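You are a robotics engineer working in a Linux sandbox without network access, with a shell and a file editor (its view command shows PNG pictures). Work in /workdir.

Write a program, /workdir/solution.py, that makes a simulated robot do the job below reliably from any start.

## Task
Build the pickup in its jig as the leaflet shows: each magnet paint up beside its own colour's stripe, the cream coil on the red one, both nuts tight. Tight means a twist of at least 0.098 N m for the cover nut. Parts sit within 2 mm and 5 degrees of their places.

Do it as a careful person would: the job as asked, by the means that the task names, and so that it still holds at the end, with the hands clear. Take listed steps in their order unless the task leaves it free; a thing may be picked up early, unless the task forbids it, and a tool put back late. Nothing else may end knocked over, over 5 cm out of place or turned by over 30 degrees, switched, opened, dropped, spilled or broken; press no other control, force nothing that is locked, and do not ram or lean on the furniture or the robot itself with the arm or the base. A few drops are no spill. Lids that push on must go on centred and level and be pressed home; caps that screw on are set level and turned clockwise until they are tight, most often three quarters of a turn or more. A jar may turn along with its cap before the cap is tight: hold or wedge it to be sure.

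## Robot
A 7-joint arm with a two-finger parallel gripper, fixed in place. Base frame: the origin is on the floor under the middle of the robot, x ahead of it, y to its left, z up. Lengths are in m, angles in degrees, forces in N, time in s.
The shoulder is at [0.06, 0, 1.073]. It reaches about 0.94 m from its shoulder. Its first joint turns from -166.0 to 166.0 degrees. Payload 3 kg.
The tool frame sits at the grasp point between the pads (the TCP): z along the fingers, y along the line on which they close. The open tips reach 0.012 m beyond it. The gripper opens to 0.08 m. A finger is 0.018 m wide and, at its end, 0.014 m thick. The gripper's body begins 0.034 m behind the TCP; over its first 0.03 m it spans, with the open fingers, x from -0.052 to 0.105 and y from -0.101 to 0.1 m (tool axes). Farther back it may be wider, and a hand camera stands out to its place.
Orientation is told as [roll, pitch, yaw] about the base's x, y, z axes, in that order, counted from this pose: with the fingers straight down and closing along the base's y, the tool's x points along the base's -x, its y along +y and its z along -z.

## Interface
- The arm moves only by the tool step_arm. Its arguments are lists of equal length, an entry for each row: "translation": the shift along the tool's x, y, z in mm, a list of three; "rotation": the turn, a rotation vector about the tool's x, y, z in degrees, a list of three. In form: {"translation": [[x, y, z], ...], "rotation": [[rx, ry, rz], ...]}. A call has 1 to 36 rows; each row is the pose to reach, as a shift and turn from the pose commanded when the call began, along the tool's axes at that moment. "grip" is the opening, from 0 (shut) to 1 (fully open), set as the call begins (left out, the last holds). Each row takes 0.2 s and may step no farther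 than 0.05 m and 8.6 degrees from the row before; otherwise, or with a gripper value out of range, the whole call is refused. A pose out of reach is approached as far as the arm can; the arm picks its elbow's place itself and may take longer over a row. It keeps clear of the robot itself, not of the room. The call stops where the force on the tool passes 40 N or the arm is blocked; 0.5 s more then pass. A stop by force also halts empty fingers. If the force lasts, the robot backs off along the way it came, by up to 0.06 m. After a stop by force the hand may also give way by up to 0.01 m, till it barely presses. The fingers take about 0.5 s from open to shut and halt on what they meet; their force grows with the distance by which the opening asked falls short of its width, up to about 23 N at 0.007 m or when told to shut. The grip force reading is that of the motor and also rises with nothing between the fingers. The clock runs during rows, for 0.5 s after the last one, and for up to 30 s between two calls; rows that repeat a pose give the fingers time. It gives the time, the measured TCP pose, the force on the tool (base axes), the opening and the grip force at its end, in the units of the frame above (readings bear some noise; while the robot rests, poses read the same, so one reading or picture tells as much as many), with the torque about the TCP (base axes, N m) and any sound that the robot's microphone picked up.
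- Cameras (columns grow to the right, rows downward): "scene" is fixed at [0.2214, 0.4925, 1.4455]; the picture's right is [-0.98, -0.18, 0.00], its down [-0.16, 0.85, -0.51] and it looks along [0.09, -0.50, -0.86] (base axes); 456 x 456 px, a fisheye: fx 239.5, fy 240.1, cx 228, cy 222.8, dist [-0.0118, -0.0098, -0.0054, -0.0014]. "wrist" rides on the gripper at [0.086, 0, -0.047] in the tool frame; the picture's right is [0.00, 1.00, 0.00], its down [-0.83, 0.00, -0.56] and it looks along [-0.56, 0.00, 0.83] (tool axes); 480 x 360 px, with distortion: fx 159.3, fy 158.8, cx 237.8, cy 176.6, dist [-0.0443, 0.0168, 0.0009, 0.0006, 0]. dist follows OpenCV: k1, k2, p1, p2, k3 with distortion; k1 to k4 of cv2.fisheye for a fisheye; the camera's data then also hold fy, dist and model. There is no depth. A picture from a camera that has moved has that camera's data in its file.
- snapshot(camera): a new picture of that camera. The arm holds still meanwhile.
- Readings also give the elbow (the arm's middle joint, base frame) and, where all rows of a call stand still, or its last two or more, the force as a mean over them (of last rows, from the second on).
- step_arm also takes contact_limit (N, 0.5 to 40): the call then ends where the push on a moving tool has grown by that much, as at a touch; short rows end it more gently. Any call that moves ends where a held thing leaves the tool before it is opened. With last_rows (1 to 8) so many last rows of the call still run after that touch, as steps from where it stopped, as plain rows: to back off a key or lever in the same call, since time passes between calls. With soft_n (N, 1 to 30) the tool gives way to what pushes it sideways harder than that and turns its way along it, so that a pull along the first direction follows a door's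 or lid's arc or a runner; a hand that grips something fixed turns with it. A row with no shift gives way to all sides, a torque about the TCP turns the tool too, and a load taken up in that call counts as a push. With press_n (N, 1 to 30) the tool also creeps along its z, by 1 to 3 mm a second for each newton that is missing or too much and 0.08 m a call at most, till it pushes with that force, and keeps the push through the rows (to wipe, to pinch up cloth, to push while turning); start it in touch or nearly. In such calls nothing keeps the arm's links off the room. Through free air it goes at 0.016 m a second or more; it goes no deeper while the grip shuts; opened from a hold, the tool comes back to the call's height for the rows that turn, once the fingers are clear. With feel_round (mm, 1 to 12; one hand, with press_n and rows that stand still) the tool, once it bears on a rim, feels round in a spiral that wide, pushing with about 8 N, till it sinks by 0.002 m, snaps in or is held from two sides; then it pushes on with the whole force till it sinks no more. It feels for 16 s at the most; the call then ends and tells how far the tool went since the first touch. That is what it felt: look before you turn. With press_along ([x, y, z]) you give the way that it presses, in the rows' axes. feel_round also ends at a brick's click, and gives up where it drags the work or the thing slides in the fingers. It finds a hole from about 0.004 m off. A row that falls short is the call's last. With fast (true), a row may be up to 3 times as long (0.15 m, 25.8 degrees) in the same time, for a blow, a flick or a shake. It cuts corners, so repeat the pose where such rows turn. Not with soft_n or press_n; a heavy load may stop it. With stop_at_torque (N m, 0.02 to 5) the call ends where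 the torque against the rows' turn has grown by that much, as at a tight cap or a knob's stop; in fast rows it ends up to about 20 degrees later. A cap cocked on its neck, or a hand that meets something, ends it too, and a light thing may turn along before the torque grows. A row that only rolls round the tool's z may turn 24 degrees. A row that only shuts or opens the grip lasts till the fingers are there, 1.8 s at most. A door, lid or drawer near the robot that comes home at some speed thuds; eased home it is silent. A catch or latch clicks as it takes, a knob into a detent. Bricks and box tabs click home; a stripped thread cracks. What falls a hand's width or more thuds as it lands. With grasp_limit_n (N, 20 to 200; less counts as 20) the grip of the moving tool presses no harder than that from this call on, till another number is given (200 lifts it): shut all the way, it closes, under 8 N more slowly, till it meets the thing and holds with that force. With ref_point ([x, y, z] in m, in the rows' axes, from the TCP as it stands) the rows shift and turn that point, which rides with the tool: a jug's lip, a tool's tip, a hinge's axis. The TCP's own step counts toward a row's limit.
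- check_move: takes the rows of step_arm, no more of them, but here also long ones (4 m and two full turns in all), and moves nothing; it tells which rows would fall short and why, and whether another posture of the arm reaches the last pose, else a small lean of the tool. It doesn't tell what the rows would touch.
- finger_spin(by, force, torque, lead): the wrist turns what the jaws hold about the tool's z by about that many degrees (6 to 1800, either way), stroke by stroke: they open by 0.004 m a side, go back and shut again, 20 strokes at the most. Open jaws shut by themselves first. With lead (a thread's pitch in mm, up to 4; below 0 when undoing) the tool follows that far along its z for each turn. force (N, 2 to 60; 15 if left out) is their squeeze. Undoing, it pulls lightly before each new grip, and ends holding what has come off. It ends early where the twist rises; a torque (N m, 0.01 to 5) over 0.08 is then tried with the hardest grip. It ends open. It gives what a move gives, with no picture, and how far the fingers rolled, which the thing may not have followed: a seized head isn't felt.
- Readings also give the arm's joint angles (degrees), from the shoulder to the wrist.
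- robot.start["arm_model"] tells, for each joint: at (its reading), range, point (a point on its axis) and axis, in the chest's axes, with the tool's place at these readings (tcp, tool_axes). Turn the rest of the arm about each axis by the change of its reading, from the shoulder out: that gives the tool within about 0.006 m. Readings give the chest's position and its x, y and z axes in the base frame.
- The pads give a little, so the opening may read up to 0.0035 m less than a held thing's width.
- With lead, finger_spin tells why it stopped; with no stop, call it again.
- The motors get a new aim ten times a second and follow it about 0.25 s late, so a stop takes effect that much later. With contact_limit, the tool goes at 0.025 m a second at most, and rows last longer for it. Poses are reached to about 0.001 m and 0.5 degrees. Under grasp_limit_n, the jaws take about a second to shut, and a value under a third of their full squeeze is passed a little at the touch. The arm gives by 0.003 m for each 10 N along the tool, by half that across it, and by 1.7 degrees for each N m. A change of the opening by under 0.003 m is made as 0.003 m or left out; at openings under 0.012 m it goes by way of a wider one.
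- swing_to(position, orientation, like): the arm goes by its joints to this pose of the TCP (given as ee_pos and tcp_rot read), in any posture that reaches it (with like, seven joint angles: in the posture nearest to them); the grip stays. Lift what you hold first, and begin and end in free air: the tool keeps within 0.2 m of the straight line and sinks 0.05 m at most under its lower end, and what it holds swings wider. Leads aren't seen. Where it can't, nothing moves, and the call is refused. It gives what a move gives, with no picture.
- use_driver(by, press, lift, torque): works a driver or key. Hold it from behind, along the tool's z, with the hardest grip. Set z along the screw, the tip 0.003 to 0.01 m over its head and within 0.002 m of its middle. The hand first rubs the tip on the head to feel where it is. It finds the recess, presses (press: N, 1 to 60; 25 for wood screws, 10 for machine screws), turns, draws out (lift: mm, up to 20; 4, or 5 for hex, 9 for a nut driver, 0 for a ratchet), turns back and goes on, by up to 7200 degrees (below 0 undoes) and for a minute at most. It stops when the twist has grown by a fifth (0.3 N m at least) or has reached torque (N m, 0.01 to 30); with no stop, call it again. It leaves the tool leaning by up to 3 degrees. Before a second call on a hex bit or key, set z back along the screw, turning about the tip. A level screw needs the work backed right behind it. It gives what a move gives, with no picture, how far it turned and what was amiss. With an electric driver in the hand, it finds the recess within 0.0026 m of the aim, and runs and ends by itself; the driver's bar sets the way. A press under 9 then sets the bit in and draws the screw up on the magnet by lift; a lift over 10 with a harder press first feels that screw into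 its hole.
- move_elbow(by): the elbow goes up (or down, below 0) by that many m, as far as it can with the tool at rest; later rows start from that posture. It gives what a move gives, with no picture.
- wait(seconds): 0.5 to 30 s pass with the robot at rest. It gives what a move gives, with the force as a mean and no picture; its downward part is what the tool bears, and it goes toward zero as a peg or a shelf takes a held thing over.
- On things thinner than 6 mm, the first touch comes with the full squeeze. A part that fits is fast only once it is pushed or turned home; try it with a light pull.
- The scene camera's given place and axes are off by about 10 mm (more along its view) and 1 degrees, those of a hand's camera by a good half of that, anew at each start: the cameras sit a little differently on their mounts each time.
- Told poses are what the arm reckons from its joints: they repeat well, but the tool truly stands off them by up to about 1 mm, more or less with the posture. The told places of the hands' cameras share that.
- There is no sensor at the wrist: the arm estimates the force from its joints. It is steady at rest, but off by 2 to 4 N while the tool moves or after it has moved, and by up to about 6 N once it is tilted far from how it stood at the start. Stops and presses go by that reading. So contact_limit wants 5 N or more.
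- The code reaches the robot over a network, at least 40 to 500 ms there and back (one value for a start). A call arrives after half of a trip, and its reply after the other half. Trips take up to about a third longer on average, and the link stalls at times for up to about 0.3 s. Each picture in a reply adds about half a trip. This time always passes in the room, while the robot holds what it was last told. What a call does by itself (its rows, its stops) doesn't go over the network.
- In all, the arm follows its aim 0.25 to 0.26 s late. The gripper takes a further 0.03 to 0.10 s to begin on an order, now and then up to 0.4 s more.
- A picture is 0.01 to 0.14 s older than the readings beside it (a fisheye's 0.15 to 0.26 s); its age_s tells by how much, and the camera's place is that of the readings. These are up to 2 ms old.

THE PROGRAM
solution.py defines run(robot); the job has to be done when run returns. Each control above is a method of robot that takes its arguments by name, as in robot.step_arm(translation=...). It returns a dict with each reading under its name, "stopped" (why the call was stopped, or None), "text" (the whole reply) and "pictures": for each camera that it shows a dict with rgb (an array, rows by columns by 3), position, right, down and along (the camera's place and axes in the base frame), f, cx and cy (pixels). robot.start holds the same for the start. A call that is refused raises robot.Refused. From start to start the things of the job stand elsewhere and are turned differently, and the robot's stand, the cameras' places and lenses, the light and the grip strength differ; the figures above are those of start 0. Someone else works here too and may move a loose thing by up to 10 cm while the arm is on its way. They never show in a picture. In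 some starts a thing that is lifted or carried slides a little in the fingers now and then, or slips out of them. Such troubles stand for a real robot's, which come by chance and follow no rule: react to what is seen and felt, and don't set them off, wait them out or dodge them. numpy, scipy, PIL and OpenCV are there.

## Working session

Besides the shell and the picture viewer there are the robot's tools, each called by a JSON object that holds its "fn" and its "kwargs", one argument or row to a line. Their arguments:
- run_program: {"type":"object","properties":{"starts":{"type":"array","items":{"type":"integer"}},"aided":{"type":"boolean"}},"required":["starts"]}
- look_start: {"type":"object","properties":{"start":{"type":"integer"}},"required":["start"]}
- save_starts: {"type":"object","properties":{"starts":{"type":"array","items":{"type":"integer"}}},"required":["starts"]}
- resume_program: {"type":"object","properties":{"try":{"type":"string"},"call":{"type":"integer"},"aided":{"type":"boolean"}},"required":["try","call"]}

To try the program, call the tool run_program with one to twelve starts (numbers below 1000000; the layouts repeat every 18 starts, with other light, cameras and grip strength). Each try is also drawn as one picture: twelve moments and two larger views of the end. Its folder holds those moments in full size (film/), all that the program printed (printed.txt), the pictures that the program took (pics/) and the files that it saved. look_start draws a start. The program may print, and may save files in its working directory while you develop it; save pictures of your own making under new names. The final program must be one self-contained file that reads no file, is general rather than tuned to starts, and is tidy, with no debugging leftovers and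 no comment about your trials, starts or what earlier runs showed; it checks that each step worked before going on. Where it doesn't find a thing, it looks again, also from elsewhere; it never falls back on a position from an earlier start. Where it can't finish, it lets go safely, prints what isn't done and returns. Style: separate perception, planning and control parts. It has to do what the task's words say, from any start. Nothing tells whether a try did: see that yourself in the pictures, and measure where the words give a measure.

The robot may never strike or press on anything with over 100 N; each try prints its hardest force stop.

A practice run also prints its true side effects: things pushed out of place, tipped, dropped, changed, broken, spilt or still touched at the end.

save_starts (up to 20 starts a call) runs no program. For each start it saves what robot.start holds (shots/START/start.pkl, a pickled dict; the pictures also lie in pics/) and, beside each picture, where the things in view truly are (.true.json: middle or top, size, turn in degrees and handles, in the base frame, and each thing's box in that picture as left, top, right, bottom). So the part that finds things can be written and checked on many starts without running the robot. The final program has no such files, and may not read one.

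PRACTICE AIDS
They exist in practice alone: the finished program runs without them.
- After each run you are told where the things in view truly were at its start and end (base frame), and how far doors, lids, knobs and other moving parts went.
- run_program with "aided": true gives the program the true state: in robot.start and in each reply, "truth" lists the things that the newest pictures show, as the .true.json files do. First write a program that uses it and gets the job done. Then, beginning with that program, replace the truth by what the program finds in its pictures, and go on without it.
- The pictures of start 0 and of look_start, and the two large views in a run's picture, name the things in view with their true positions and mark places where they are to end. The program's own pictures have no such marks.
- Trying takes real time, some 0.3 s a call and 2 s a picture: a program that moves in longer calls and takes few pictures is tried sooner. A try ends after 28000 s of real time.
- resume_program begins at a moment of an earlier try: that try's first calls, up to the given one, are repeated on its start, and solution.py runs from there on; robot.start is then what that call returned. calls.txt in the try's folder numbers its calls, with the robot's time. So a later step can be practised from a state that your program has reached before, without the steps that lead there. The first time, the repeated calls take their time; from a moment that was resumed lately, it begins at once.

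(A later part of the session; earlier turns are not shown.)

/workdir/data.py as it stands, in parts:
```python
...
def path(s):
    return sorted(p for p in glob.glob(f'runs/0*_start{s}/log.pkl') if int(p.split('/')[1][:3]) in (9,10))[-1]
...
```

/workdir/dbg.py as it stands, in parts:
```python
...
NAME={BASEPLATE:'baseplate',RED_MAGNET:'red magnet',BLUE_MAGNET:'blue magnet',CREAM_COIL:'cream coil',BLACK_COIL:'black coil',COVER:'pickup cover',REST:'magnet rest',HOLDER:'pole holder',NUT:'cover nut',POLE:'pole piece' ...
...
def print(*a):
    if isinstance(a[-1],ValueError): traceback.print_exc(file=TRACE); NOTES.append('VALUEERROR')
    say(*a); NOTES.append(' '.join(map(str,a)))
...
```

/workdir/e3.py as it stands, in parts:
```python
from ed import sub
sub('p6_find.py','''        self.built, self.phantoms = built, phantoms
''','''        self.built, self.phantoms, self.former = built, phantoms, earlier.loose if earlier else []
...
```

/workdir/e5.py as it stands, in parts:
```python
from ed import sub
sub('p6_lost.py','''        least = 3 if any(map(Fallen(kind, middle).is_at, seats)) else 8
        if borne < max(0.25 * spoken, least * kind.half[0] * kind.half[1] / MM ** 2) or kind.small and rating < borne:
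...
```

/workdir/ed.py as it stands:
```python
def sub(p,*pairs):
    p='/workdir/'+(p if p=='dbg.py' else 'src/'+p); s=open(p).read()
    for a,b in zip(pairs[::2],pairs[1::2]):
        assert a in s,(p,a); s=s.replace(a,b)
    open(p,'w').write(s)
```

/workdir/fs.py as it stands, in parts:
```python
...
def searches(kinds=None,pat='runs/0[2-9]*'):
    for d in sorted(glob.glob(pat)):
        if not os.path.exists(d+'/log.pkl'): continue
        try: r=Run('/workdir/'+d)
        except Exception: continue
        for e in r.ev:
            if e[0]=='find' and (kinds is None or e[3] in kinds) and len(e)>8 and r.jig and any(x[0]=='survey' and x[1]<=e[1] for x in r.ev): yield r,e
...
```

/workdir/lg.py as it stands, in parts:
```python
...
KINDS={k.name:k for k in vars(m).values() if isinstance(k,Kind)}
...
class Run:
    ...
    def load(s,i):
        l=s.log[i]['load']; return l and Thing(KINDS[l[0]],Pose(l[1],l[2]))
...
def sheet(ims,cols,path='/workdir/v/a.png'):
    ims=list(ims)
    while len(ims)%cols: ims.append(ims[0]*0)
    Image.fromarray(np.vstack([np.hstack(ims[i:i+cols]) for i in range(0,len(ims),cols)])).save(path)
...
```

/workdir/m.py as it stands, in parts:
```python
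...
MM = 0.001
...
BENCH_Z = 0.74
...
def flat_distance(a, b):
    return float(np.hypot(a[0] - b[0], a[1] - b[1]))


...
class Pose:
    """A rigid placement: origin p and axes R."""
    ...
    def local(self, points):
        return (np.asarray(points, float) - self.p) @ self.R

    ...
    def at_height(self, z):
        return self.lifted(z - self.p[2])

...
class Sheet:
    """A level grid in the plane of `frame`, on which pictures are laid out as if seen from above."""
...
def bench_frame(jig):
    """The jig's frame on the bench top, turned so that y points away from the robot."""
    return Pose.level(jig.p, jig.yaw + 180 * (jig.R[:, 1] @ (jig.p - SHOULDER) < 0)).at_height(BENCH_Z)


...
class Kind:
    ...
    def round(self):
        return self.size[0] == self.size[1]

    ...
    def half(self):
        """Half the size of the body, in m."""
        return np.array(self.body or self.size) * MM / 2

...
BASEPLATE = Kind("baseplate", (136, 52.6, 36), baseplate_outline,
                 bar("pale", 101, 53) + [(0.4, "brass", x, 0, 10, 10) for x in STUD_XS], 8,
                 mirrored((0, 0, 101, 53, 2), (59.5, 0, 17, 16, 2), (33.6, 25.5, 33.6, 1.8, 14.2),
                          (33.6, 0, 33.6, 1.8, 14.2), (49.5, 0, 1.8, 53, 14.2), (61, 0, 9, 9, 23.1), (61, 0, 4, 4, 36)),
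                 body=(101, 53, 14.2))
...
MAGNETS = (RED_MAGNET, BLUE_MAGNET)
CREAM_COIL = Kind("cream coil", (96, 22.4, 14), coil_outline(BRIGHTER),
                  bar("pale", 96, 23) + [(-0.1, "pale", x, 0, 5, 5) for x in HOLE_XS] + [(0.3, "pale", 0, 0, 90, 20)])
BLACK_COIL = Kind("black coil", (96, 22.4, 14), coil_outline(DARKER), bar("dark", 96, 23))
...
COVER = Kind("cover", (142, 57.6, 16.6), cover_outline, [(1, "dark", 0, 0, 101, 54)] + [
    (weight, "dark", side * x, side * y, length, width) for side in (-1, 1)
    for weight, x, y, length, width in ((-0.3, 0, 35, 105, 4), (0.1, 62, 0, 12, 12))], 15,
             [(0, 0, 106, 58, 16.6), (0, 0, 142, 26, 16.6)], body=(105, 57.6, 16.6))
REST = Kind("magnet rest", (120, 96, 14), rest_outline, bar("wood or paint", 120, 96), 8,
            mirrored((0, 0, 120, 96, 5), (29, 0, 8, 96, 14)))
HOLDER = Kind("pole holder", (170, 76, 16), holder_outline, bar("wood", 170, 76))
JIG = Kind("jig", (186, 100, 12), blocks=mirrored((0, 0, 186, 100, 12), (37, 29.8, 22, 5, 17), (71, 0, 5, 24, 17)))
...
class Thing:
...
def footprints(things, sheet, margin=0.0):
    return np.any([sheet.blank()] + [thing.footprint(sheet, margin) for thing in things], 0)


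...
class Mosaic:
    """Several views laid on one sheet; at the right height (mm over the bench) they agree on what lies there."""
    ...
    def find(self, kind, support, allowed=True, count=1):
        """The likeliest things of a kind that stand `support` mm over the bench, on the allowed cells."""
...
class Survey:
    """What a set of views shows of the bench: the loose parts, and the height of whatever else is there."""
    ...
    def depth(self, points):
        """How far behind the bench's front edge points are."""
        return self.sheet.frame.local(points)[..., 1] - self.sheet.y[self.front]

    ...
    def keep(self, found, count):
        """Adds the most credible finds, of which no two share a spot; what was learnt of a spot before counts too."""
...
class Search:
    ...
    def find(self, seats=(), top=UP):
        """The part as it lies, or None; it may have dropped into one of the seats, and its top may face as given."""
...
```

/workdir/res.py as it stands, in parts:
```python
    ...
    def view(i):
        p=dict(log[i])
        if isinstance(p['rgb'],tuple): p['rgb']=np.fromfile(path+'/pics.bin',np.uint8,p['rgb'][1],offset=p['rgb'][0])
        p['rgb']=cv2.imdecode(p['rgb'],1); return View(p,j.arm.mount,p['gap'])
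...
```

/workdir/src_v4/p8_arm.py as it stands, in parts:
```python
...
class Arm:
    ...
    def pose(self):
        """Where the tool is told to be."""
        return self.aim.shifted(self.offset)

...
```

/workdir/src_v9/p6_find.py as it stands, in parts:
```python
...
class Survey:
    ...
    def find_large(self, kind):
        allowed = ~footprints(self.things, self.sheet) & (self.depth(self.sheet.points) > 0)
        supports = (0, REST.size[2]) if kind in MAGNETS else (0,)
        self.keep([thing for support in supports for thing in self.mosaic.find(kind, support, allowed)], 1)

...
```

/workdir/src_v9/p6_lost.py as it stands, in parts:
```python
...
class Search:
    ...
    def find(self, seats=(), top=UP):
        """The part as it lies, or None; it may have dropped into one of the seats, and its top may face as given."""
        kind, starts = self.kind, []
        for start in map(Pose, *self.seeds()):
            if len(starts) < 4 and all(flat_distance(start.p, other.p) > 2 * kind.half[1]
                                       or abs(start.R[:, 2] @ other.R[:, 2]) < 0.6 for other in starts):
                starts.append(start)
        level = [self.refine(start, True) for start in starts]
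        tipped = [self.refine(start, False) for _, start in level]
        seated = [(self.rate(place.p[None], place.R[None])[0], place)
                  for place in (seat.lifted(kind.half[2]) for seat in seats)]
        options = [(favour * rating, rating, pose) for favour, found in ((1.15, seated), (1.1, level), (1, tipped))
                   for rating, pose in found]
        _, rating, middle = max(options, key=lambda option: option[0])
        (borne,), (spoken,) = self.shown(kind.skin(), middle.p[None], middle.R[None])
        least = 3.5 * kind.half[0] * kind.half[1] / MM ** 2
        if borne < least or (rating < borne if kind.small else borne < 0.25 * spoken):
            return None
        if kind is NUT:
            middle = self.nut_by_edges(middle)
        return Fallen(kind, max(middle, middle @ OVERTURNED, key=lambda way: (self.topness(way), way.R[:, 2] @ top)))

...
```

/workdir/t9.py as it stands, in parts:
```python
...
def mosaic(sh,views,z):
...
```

View /workdir/v/a.png

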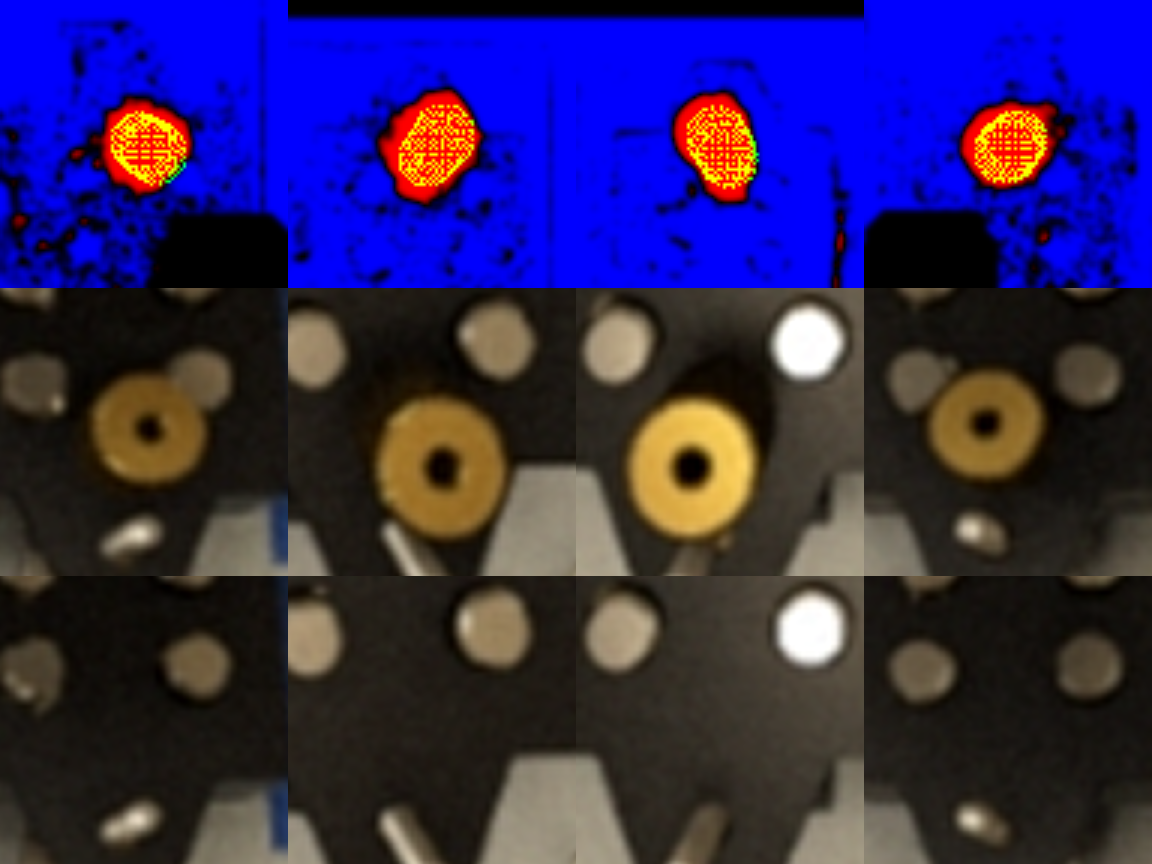

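```bash
cd /workdir; cat t94.py; echo ----; cat t88.py; ls -la c1.pkl c2.pkl; ls runs | awk -F_ '{print $1}' | uniq | tr '\n' ' '; du -sh runs; df -h /workdir | tail -1
```

```text
from fs import *
import m
from multiprocessing import Pool
cv2.setNumThreads(1)
def cands(X,seats,n=4):
    kind,starts=X.kind,[]
    for start in map(Pose,*X.seeds()):
        if len(starts)<n and all(flat_distance(start.p,o.p)>2*kind.half[1] or abs(start.R[:,2]@o.R[:,2])<0.6 for o in starts): starts.append(start)
    level=[X.refine(s,True) for s in starts]; tipped=[X.refine(s,False) for _,s in level]
    seated=[(X.rate(p.p[None],p.R[None])[0],p) for p in (s.lifted(kind.half[2]) for s in seats)]
    out=[]
    for fav,tag,found in ((1.15,'S',seated),(1.1,'L',level),(1,'T',tipped)):
        for k,(rt,p) in enumerate(found):
            (b,),(s,)=X.shown(kind.skin(),p.p[None],p.R[None]); out.append((fav*rt,rt,b,s,tag,k,p.p,p.R))
    return out
def job(d):
    out=[]; keys=[]
    for r,e in searches(['baseplate','red magnet','blue magnet','cream coil','black coil','cover'],d):
        k=KINDS[e[3]]; whole='search' not in r.log[e[1]-1]['tag']
        key=(whole,e[3],len([x for x in e[5] if x[4]]),tuple(np.round(e[4],2)))
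        if key in keys: continue
        keys.append(key)
        if e[8] is not None and e[8][0][2]<0.751: continue
        o=rebuild_any(r,e)
        if not o: continue
        X,tr,idx=o
        known=[p for n,p,R,b,bu in e[5] if KINDS[n].part is k and (b>1.7 or bu)]
        lost=[np.array(t['centre']) for t in tr if all(flat_distance(t['centre'],p)>0.005 or t['centre'][2]-p[2]>0.015 for p in known) and (whole or np.abs((t['centre']-e[4])[:2]).max()<0.19)]
        out.append((r.dir[-13:],e[1],e[3],whole,lost,cands(X,[Pose(*s) for s in e[6]]),r.jig,[Pose(*s) for s in e[6]]))
    return out
with Pool(2) as P: res=sum(P.map(job,sorted(d for p in sys.argv[2:] for d in glob.glob(p)),1),[])
pickle.dump(res,open(sys.argv[1],'wb')); print(len(res))
----
from fs import *
res=pickle.load(open(sys.argv[1],'rb'))
for d,i,k,whole,lost,c,jig,seats in res:
    c=sorted(c,key=lambda x:-x[0]); err=lambda x:min([np.linalg.norm(x[6]-p) for p in lost]+[.099])*1000
    b=c[0]; good=[x for x in c if err(x)<6]
    f=lambda x:'%s%d r%d b%d s%d e%.0f %s'%(x[4],x[5],x[1],x[2],x[3],err(x),(jig.local(x[6])*1000).round().astype(int).tolist())
    if err(b)<6 and b[2]>max(250,0.3*b[3]) and b[1]>b[2]: continue
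    print(d[1:4]+d[-4:],i,k[:4],'W' if whole else ' ',f(b),'| GOOD '+f(good[0]) if good and good[0] is not b else '' if good else '| lost '+str(sorted({tuple((jig.local(p)*1000).round().astype(int).tolist()) for p in lost})[:2]))
-rw-r--r-- 1 agent agent 415490 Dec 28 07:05 c1.pkl
-rw-r--r-- 1 agent agent 254627 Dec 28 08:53 c2.pkl
002 003 004 005 006 007 008 009 010 011 012 013 014 015 016 017 018 019 020 021 022 023 024 025 026 027 028 029 030 031 032 033 034 035 036 037 038 039 040 042 043 044 045 046 047 048 049 050 051 052 053 054 055 056 057 058 059 060 061 22G	runs
/dev/vda        252G   23G   59G  29% /
```

```bash
cd /workdir; cat t87.py | head -40; cat > t96.py <<'E'
from fs import *
res=pickle.load(open(sys.argv[1],'rb'))
rows=[]
for d,i,k,whole,lost,c,jig,seats in res:
    kind=KINDS[k]
    if not kind.small: continue
    b=max(c,key=lambda x:x[0]); err=min([np.linalg.norm(b[6]-p) for p in lost]+[.099])*1000
    least=3.5*kind.half[0]*kind.half[1]/MM**2
    if b[2]>=least: rows.append((b[1]/b[2],err,d,i,k,whole,b[2],b[4],(jig.local(b[6])*1000).round()))
rows.sort(key=lambda r:r[0])
print(len(rows))
for r in rows:
    if r[0]<1.06: print('%.2f e%.0f'%r[:2],*r[2:6],int(r[6]),*r[7:])
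E
python t96.py c1.pkl
```

```text
from fs import *
import m
from multiprocessing import Pool
cv2.setNumThreads(1)
def cands(X,seats,n=6):
    kind,starts=X.kind,[]
    for start in map(Pose,*X.seeds()):
        if len(starts)<n and all(flat_distance(start.p,o.p)>2*kind.half[1] or abs(start.R[:,2]@o.R[:,2])<0.6 for o in starts): starts.append(start)
    level=[X.refine(s,True) for s in starts]; tipped=[X.refine(s,False) for _,s in level]
    seated=[(X.rate(p.p[None],p.R[None])[0],p) for p in (s.lifted(kind.half[2]) for s in seats)]
    out=[]
    for fav,tag,found in ((1.15,'S',seated),(1.1,'L',level),(1,'T',tipped)):
        for k,(rt,p) in enumerate(found):
            (b,),(s,)=X.shown(kind.skin(),p.p[None],p.R[None]); out.append((fav*rt,rt,b,s,tag,k,p.p,p.R))
    return out
def job(d):
    out=[]; keys=[]
    for r,e in searches(['pole piece','nut'],d):
        k=KINDS[e[3]]; whole='search' not in r.log[e[1]-1]['tag']
        key=(whole,e[3],len([x for x in e[5] if x[4]]),tuple(np.round(e[4],2)))
        if key in keys: continue
        keys.append(key)
        if e[8] is not None and e[8][0][2]<0.749 and abs(r.jig.local(e[8][0])[0])<0.17: continue
        o=rebuild_any(r,e)
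        if not o: continue
        X,tr,idx=o
        known=[p for n,p,R,b,bu in e[5] if KINDS[n].part is k and (b>1.7 or bu)]
        lost=[np.array(t['centre']) for t in tr if all(flat_distance(t['centre'],p)>0.005 or t['centre'][2]-p[2]>0.015 for p in known) and (whole or np.abs((t['centre']-e[4])[:2]).max()<0.19)]
        out.append((r.dir[-13:],e[1],e[3],whole,lost,cands(X,[Pose(*s) for s in e[6]]),r.jig,[Pose(*s) for s in e[6]]))
    return out
with Pool(2) as P: res=sum(P.map(job,sorted(d for p in sys.argv[2:] for d in glob.glob(p)),1),[])
pickle.dump(res,open(sys.argv[1],'wb')); print(len(res))
60
0.80 e99 /048_start120 353 pole piece True 1346 T [152.   3.   1.]
0.90 e99 /048_start120 384 pole piece False 1418 T [152. -23.   3.]
```

```bash
cd /workdir; cat src/p2_view.py | sed -n 95,178p; cat ed.py
```

```text
class Sheet:
    """A level grid in the plane of `frame`, on which pictures are laid out as if seen from above."""

    def __init__(self, frame, half_x, half_y, cell):
        self.frame, self.cell = frame, cell
        self.x, self.y = (np.arange(-count, count + 1) * cell
                          for count in (2 * round(half_x / cell / 2), 2 * round(half_y / cell / 2)))
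        x, y = np.meshgrid(self.x, self.y)
        self.points = frame.at(np.stack([x, y, np.zeros_like(x)], -1))

    def lay(self, view, z=None):
        """The picture's colours at height z, and where it shows anything."""
        knots = self.points[::4, ::4] + (0 if z is None else z - self.frame.p[2]) * UP
        coarse = np.dstack([view.project(knots), view.sees(knots)]).astype(np.float32)
        fine = cv2.warpAffine(coarse, 4 * np.eye(2, 3), (len(self.x), len(self.y)))
        return view.sample(fine[..., :2]), fine[..., 2] > 0.6

    def index(self, points):
        """Column and row (fractional) of points."""
        local = self.frame.local(points)
        return np.stack([(local[..., 0] - self.x[0]) / self.cell, (local[..., 1] - self.y[0]) / self.cell], -1)

    def cells(self, index):
        """The nearest cells to such columns and rows, for looking up a layer."""
        return tuple(np.clip(index[..., k] + 0.5, 0, len(ticks) - 1).astype(int)
                     for k, ticks in ((1, self.y), (0, self.x)))

    def search(self, layers, score, yaws, count=1, apart=0.05):
        """Best placements [(score, pose)] of a pattern, which score(mean) rates by layers' means over rectangles."""
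        shape = self.points.shape[:2]
        size = int(np.hypot(*shape)) + 1
        centre = np.array(shape[::-1]) / 2 - 0.5
        best, best_yaw = np.full(shape, -np.inf, np.float32), np.zeros(shape, np.float32)
        for yaw in yaws:
            spin = cv2.getRotationMatrix2D(tuple(centre), float(yaw), 1.0)
            spin[:, 2] += size / 2 - centre
            turned = {}

            def mean(layer, x, y, length, width):
                if layer not in turned:
                    turned[layer] = cv2.warpAffine(layers[layer].astype(np.float32), spin, (size, size))
                box = tuple(2 * int(side * MM / self.cell / 2) + 1 for side in (length, width))
                shift = (-round(y * MM / self.cell), -round(x * MM / self.cell))
                return np.roll(cv2.blur(turned[layer], box), shift, (0, 1))

            rated = cv2.warpAffine(score(mean).astype(np.float32), spin, shape[::-1],
                                   flags=cv2.INTER_LINEAR | cv2.WARP_INVERSE_MAP)
            best_yaw[rated > best] = yaw
            best = np.maximum(best, rated)
        return [(value, Pose.level(self.points[spot], self.frame.yaw + best_yaw[spot]))
                for value, spot in self.peaks(best, count, apart)]

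    def covered(self, pose, length, width):
        """The cells under a rectangle (mm) centred on the pose."""
        corners = np.array([(-1, -1, 0), (1, -1, 0), (1, 1, 0), (-1, 1, 0)]) * (length, width, 0) * MM / 2
        cells = np.zeros(self.points.shape[:2], np.uint8)
        outline = np.round(16 * self.index(Pose.level(pose.p, pose.yaw).at(corners))).astype(np.int32)
        return cv2.fillConvexPoly(cells, outline, 1, shift=4) > 0

    def blank(self):
        return np.zeros(self.points.shape[:2], bool)

    def shrunk(self, cells, radius):
        return cv2.erode(cells.astype(np.uint8), self.disc(radius)) > 0

    def opened(self, cells, radius):
        """The cells without their parts that are too narrow for a disc."""
        return cv2.morphologyEx(cells.astype(np.uint8), cv2.MORPH_OPEN, self.disc(radius)) > 0

    def disc(self, radius):
        cells = 2 * round(radius / self.cell) + 1
        return cv2.getStructuringElement(cv2.MORPH_ELLIPSE, (cells, cells))

    def peaks(self, rated, count, apart):
        rated, found = rated.copy(), []
        for _ in range(count):
            spot = np.unravel_index(np.argmax(rated), rated.shape)
            found.append((float(rated[spot]), spot))
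            cv2.circle(rated, (int(spot[1]), int(spot[0])), round(apart / self.cell), -1e9, -1)
        return found


def sub(p,*pairs):
    p='/workdir/'+(p if p=='dbg.py' else 'src/'+p); s=open(p).read()
    for a,b in zip(pairs[::2],pairs[1::2]):
        assert a in s,(p,a); s=s.replace(a,b)
    open(p,'w').write(s)
```

```bash
cd /workdir; cat > t97.py <<'E'
from fs import *
import m
from multiprocessing import Pool
cv2.setNumThreads(1)
def large(r,e,count,former=()):
    i=e[1]-1; views=[r.view(k) for k in range(i-20,i+1)]
    S=Survey.__new__(Survey); S.sheet=Sheet(bench_frame(r.jig),0.51,0.30,1.5*MM); S.mosaic=Mosaic(views,S.sheet); S.front=e[3]
    step=r.log[i]['step']
    built=[Thing(KINDS[n],Pose(p,R),b) for n,p,R,b in e[4] if b==1 and KINDS[n] is not JIG and flat_distance(p,r.jig.p)<0.07]
    wanted=[k for k in (COVER,BASEPLATE,CREAM_COIL,BLACK_COIL,*MAGNETS) if k not in [t.kind for t in built]]
    S.built=built; S.phantoms=[]; S.former=list(former)
    tr=[t for p in r.log[i-20:i+1] for t in p['truth'] or []]
    out=[]
    for n in count:
        S.things=[Thing(JIG,r.jig.at_height(BENCH_Z)),*built]; t0=time.time()
        for kind in [HOLDER]+wanted:
            allowed = ~footprints(S.things, S.sheet) & (S.depth(S.sheet.points) > 0)
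            supports = (0, REST.size[2]) if kind in MAGNETS else (0,)
            found=[thing for support in supports for thing in S.mosaic.find(kind, support, allowed,n)]
            S.keep(found, 1)
        row=[]
        for t in S.things[1+len(built):]:
            err=min([flat_distance(x['centre'],t.pose.p) for x in tr if x['name']==NAME[t.kind]]+[.999])*1000
            row.append((t.kind.name[:5],round(t.belief,2),int(err)))
        out.append((row,round(time.time()-t0,1)))
    return out
def job(a):
    d,which=a; r=Run('/workdir/'+d); es=[e for e in r.ev if e[0]=='survey']
    for w in which:
        if w<len(es) and r.log[es[w][1]-1]['step']<16:
            a,b=large(r,es[w],(1,2))
            print(d,w,'same' if a[0]==b[0] else 'DIFF',a[1],b[1],[x for x in a[0] if x[2]>6],[x for x in b[0] if x[2]>6], (a[0],b[0]) if a[0]!=b[0] else '',flush=True)
jobs=[('runs/061_start135',(0,1,2,3))]+[(d,(0,1,2)) for d in sorted(glob.glob('runs/05[3-7]*')+glob.glob('runs/061_start13[678]')) if os.path.exists(d+'/log.pkl')]
print(len(jobs))
with Pool(2) as P: P.map(job,jobs,1)
E
timeout 560 python t97.py
```

```text
20
runs/053_start2 0 same 7.2 5.6 [] [] 
runs/061_start135 0 same 7.5 6.5 [] [] 
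runs/061_start135 1 same 7.0 4.8 [] [] 
runs/053_start9 0 same 8.0 7.6 [] [] 
runs/061_start135 2 DIFF 6.5 4.5 [('black', 1.21, 199)] [] ([('pole ', 1.9, 0), ('cover', 2.07, 1), ('cream', 1.96, 1), ('black', 1.21, 199), ('blue ', 1.9, 1)], [('pole ', 1.9, 0), ('cover', 2.07, 1), ('cream', 1.96, 1), ('black', 1.87, 1), ('blue ', 1.9, 1)])
runs/054_start0 0 same 8.5 5.0 [] [] 
runs/061_start135 3 DIFF 6.6 4.0 [('black', 1.18, 199)] [] ([('pole ', 1.93, 1), ('cover', 2.07, 1), ('cream', 1.97, 1), ('black', 1.18, 199), ('blue ', 1.89, 2)], [('pole ', 1.93, 1), ('cover', 2.07, 1), ('cream', 1.97, 1), ('black', 1.88, 0), ('blue ', 1.89, 2)])
runs/054_start15 0 same 7.8 4.8 [] [] 
runs/055_start0 0 same 6.8 4.6 [] [] 
runs/055_start15 0 same 7.4 4.9 [] [] 
runs/056_start1093 0 same 6.9 4.6 [] [] 
runs/055_start15 1 same 7.2 5.1 [] [] 
runs/056_start1094 0 same 6.8 4.7 [] [] 
runs/055_start15 2 same 7.4 5.2 [] [] 
runs/056_start1095 0 same 7.6 5.0 [] [] 
runs/056_start1095 1 same 2.7 2.4 [] [] 
runs/056_start1096 0 same 7.4 4.9 [] [] 
runs/056_start1095 2 same 2.6 2.3 [] [] 
runs/056_start1096 1 same 5.4 3.3 [] [] 
runs/056_start1096 2 same 2.1 1.4 [] [] 
runs/056_start1097 0 same 7.2 4.9 [] [] 
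runs/056_start1097 1 same 1.8 1.0 [] [] 
runs/056_start1097 2 same 1.7 1.1 [] [] 
runs/056_start1098 0 same 7.1 4.7 [] [] 
runs/057_start131 0 same 7.2 5.0 [] [] 
runs/057_start131 1 same 2.6 2.1 [] [] 
runs/057_start132 0 same 7.1 4.8 [] [] 
runs/057_start131 2 same 1.6 1.0 [] [] 
runs/057_start132 1 same 7.1 4.4 [] [] 
runs/057_start133 0 same 7.9 5.1 [] [] 
runs/057_start132 2 same 5.6 3.8 [] [] 
runs/057_start133 1 same 5.1 3.4 [] [] 
runs/057_start133 2 same 2.5 2.6 [] [] 
runs/057_start134 0 same 7.3 5.1 [('pole ', 1.75, 999)] [('pole ', 1.75, 999)] 
runs/057_start134 1 same 5.5 3.7 [('pole ', 1.77, 999)] [('pole ', 1.77, 999)] 
runs/061_start136 0 same 9.3 7.7 [] [] 
runs/057_start134 2 same 2.6 2.0 [('pole ', 1.79, 999)] [('pole ', 1.79, 999)] 
runs/061_start136 1 same 8.9 5.6 [] [] 
runs/061_start137 0 same 8.7 5.4 [] [] 
runs/061_start136 2 same 3.3 2.7 [] [] 
runs/061_start137 1 same 7.9 5.0 [] [] 
runs/061_start138 0 same 7.8 7.3 [] [] 
runs/061_start137 2 same 6.0 4.3 [] [] 
runs/061_start138 1 same 2.0 1.2 [] [] 
runs/061_start138 2 same 2.1 1.2 [] [] 
```

```bash
cd /workdir; python - <<'E'
from ed import sub
sub('p6_find.py','self.mosaic.find(kind, support, allowed)], 1)','self.mosaic.find(kind, support, allowed, 3)], 1)')
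sub('p6_lost.py','(rating < borne if kind.small','(rating < 0.88 * borne if kind.small')
E
sh mk.sh; python - <<'E'
from lg import *
r=Run(61,136); last=None
for i,p in enumerate(r.log):
    for t in p['truth'] or []:
        if t['name']=='pole holder':
            c=np.array(t['centre'])
            if last is None or np.linalg.norm(c-last)>0.002: print(i,p['call'],p['tag'],(r.jig.local(c)*1000).round(),t['yaw'], 'prev seen',li if last is not None else None)
            last=c; li=i
E
```

```text
7 16 recover/measure_jig [-238.  -74.   -4.] -91.0 prev seen None
```

```bash
cd /workdir; ls runs/061_start136; python - <<'E'
from lg import *
r=Run(61,136)
print([(i,t['centre']) for i,p in enumerate(r.log) for t in p['truth'] or [] if t['name']=='pole holder'][::60])
print([(i,t['centre']) for i,p in enumerate(r.log) for t in p['truth'] or [] if t['name']=='pole holder'][-1])
print([(i,t['centre']) for i,p in enumerate(r.log) for t in p['truth'] or [] if t['name']=='magnet rest'][::60])
E
```

```text
calls.txt
film
film.png
log.pkl
pics
pics.bin
printed.txt
solution.py
trace.txt
[(7, [0.508, 0.522, 0.748]), (107, [0.508, 0.522, 0.748]), (185, [0.508, 0.522, 0.748]), (300, [0.508, 0.522, 0.748]), (380, [0.508, 0.522, 0.748]), (532, [0.508, 0.522, 0.748]), (642, [0.508, 0.522, 0.748]), (766, [0.508, 0.522, 0.748]), (854, [0.508, 0.522, 0.748]), (1094, [0.508, 0.522, 0.748])]
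(1283, [0.508, 0.522, 0.748])
[(5, [0.691, 0.499, 0.747]), (100, [0.691, 0.499, 0.747]), (174, [0.691, 0.499, 0.747]), (285, [0.691, 0.499, 0.747]), (357, [0.691, 0.499, 0.747]), (492, [0.691, 0.499, 0.747]), (614, [0.691, 0.499, 0.747]), (738, [0.691, 0.499, 0.747]), (840, [0.691, 0.499, 0.747]), (1156, [0.691, 0.499, 0.747])]
```

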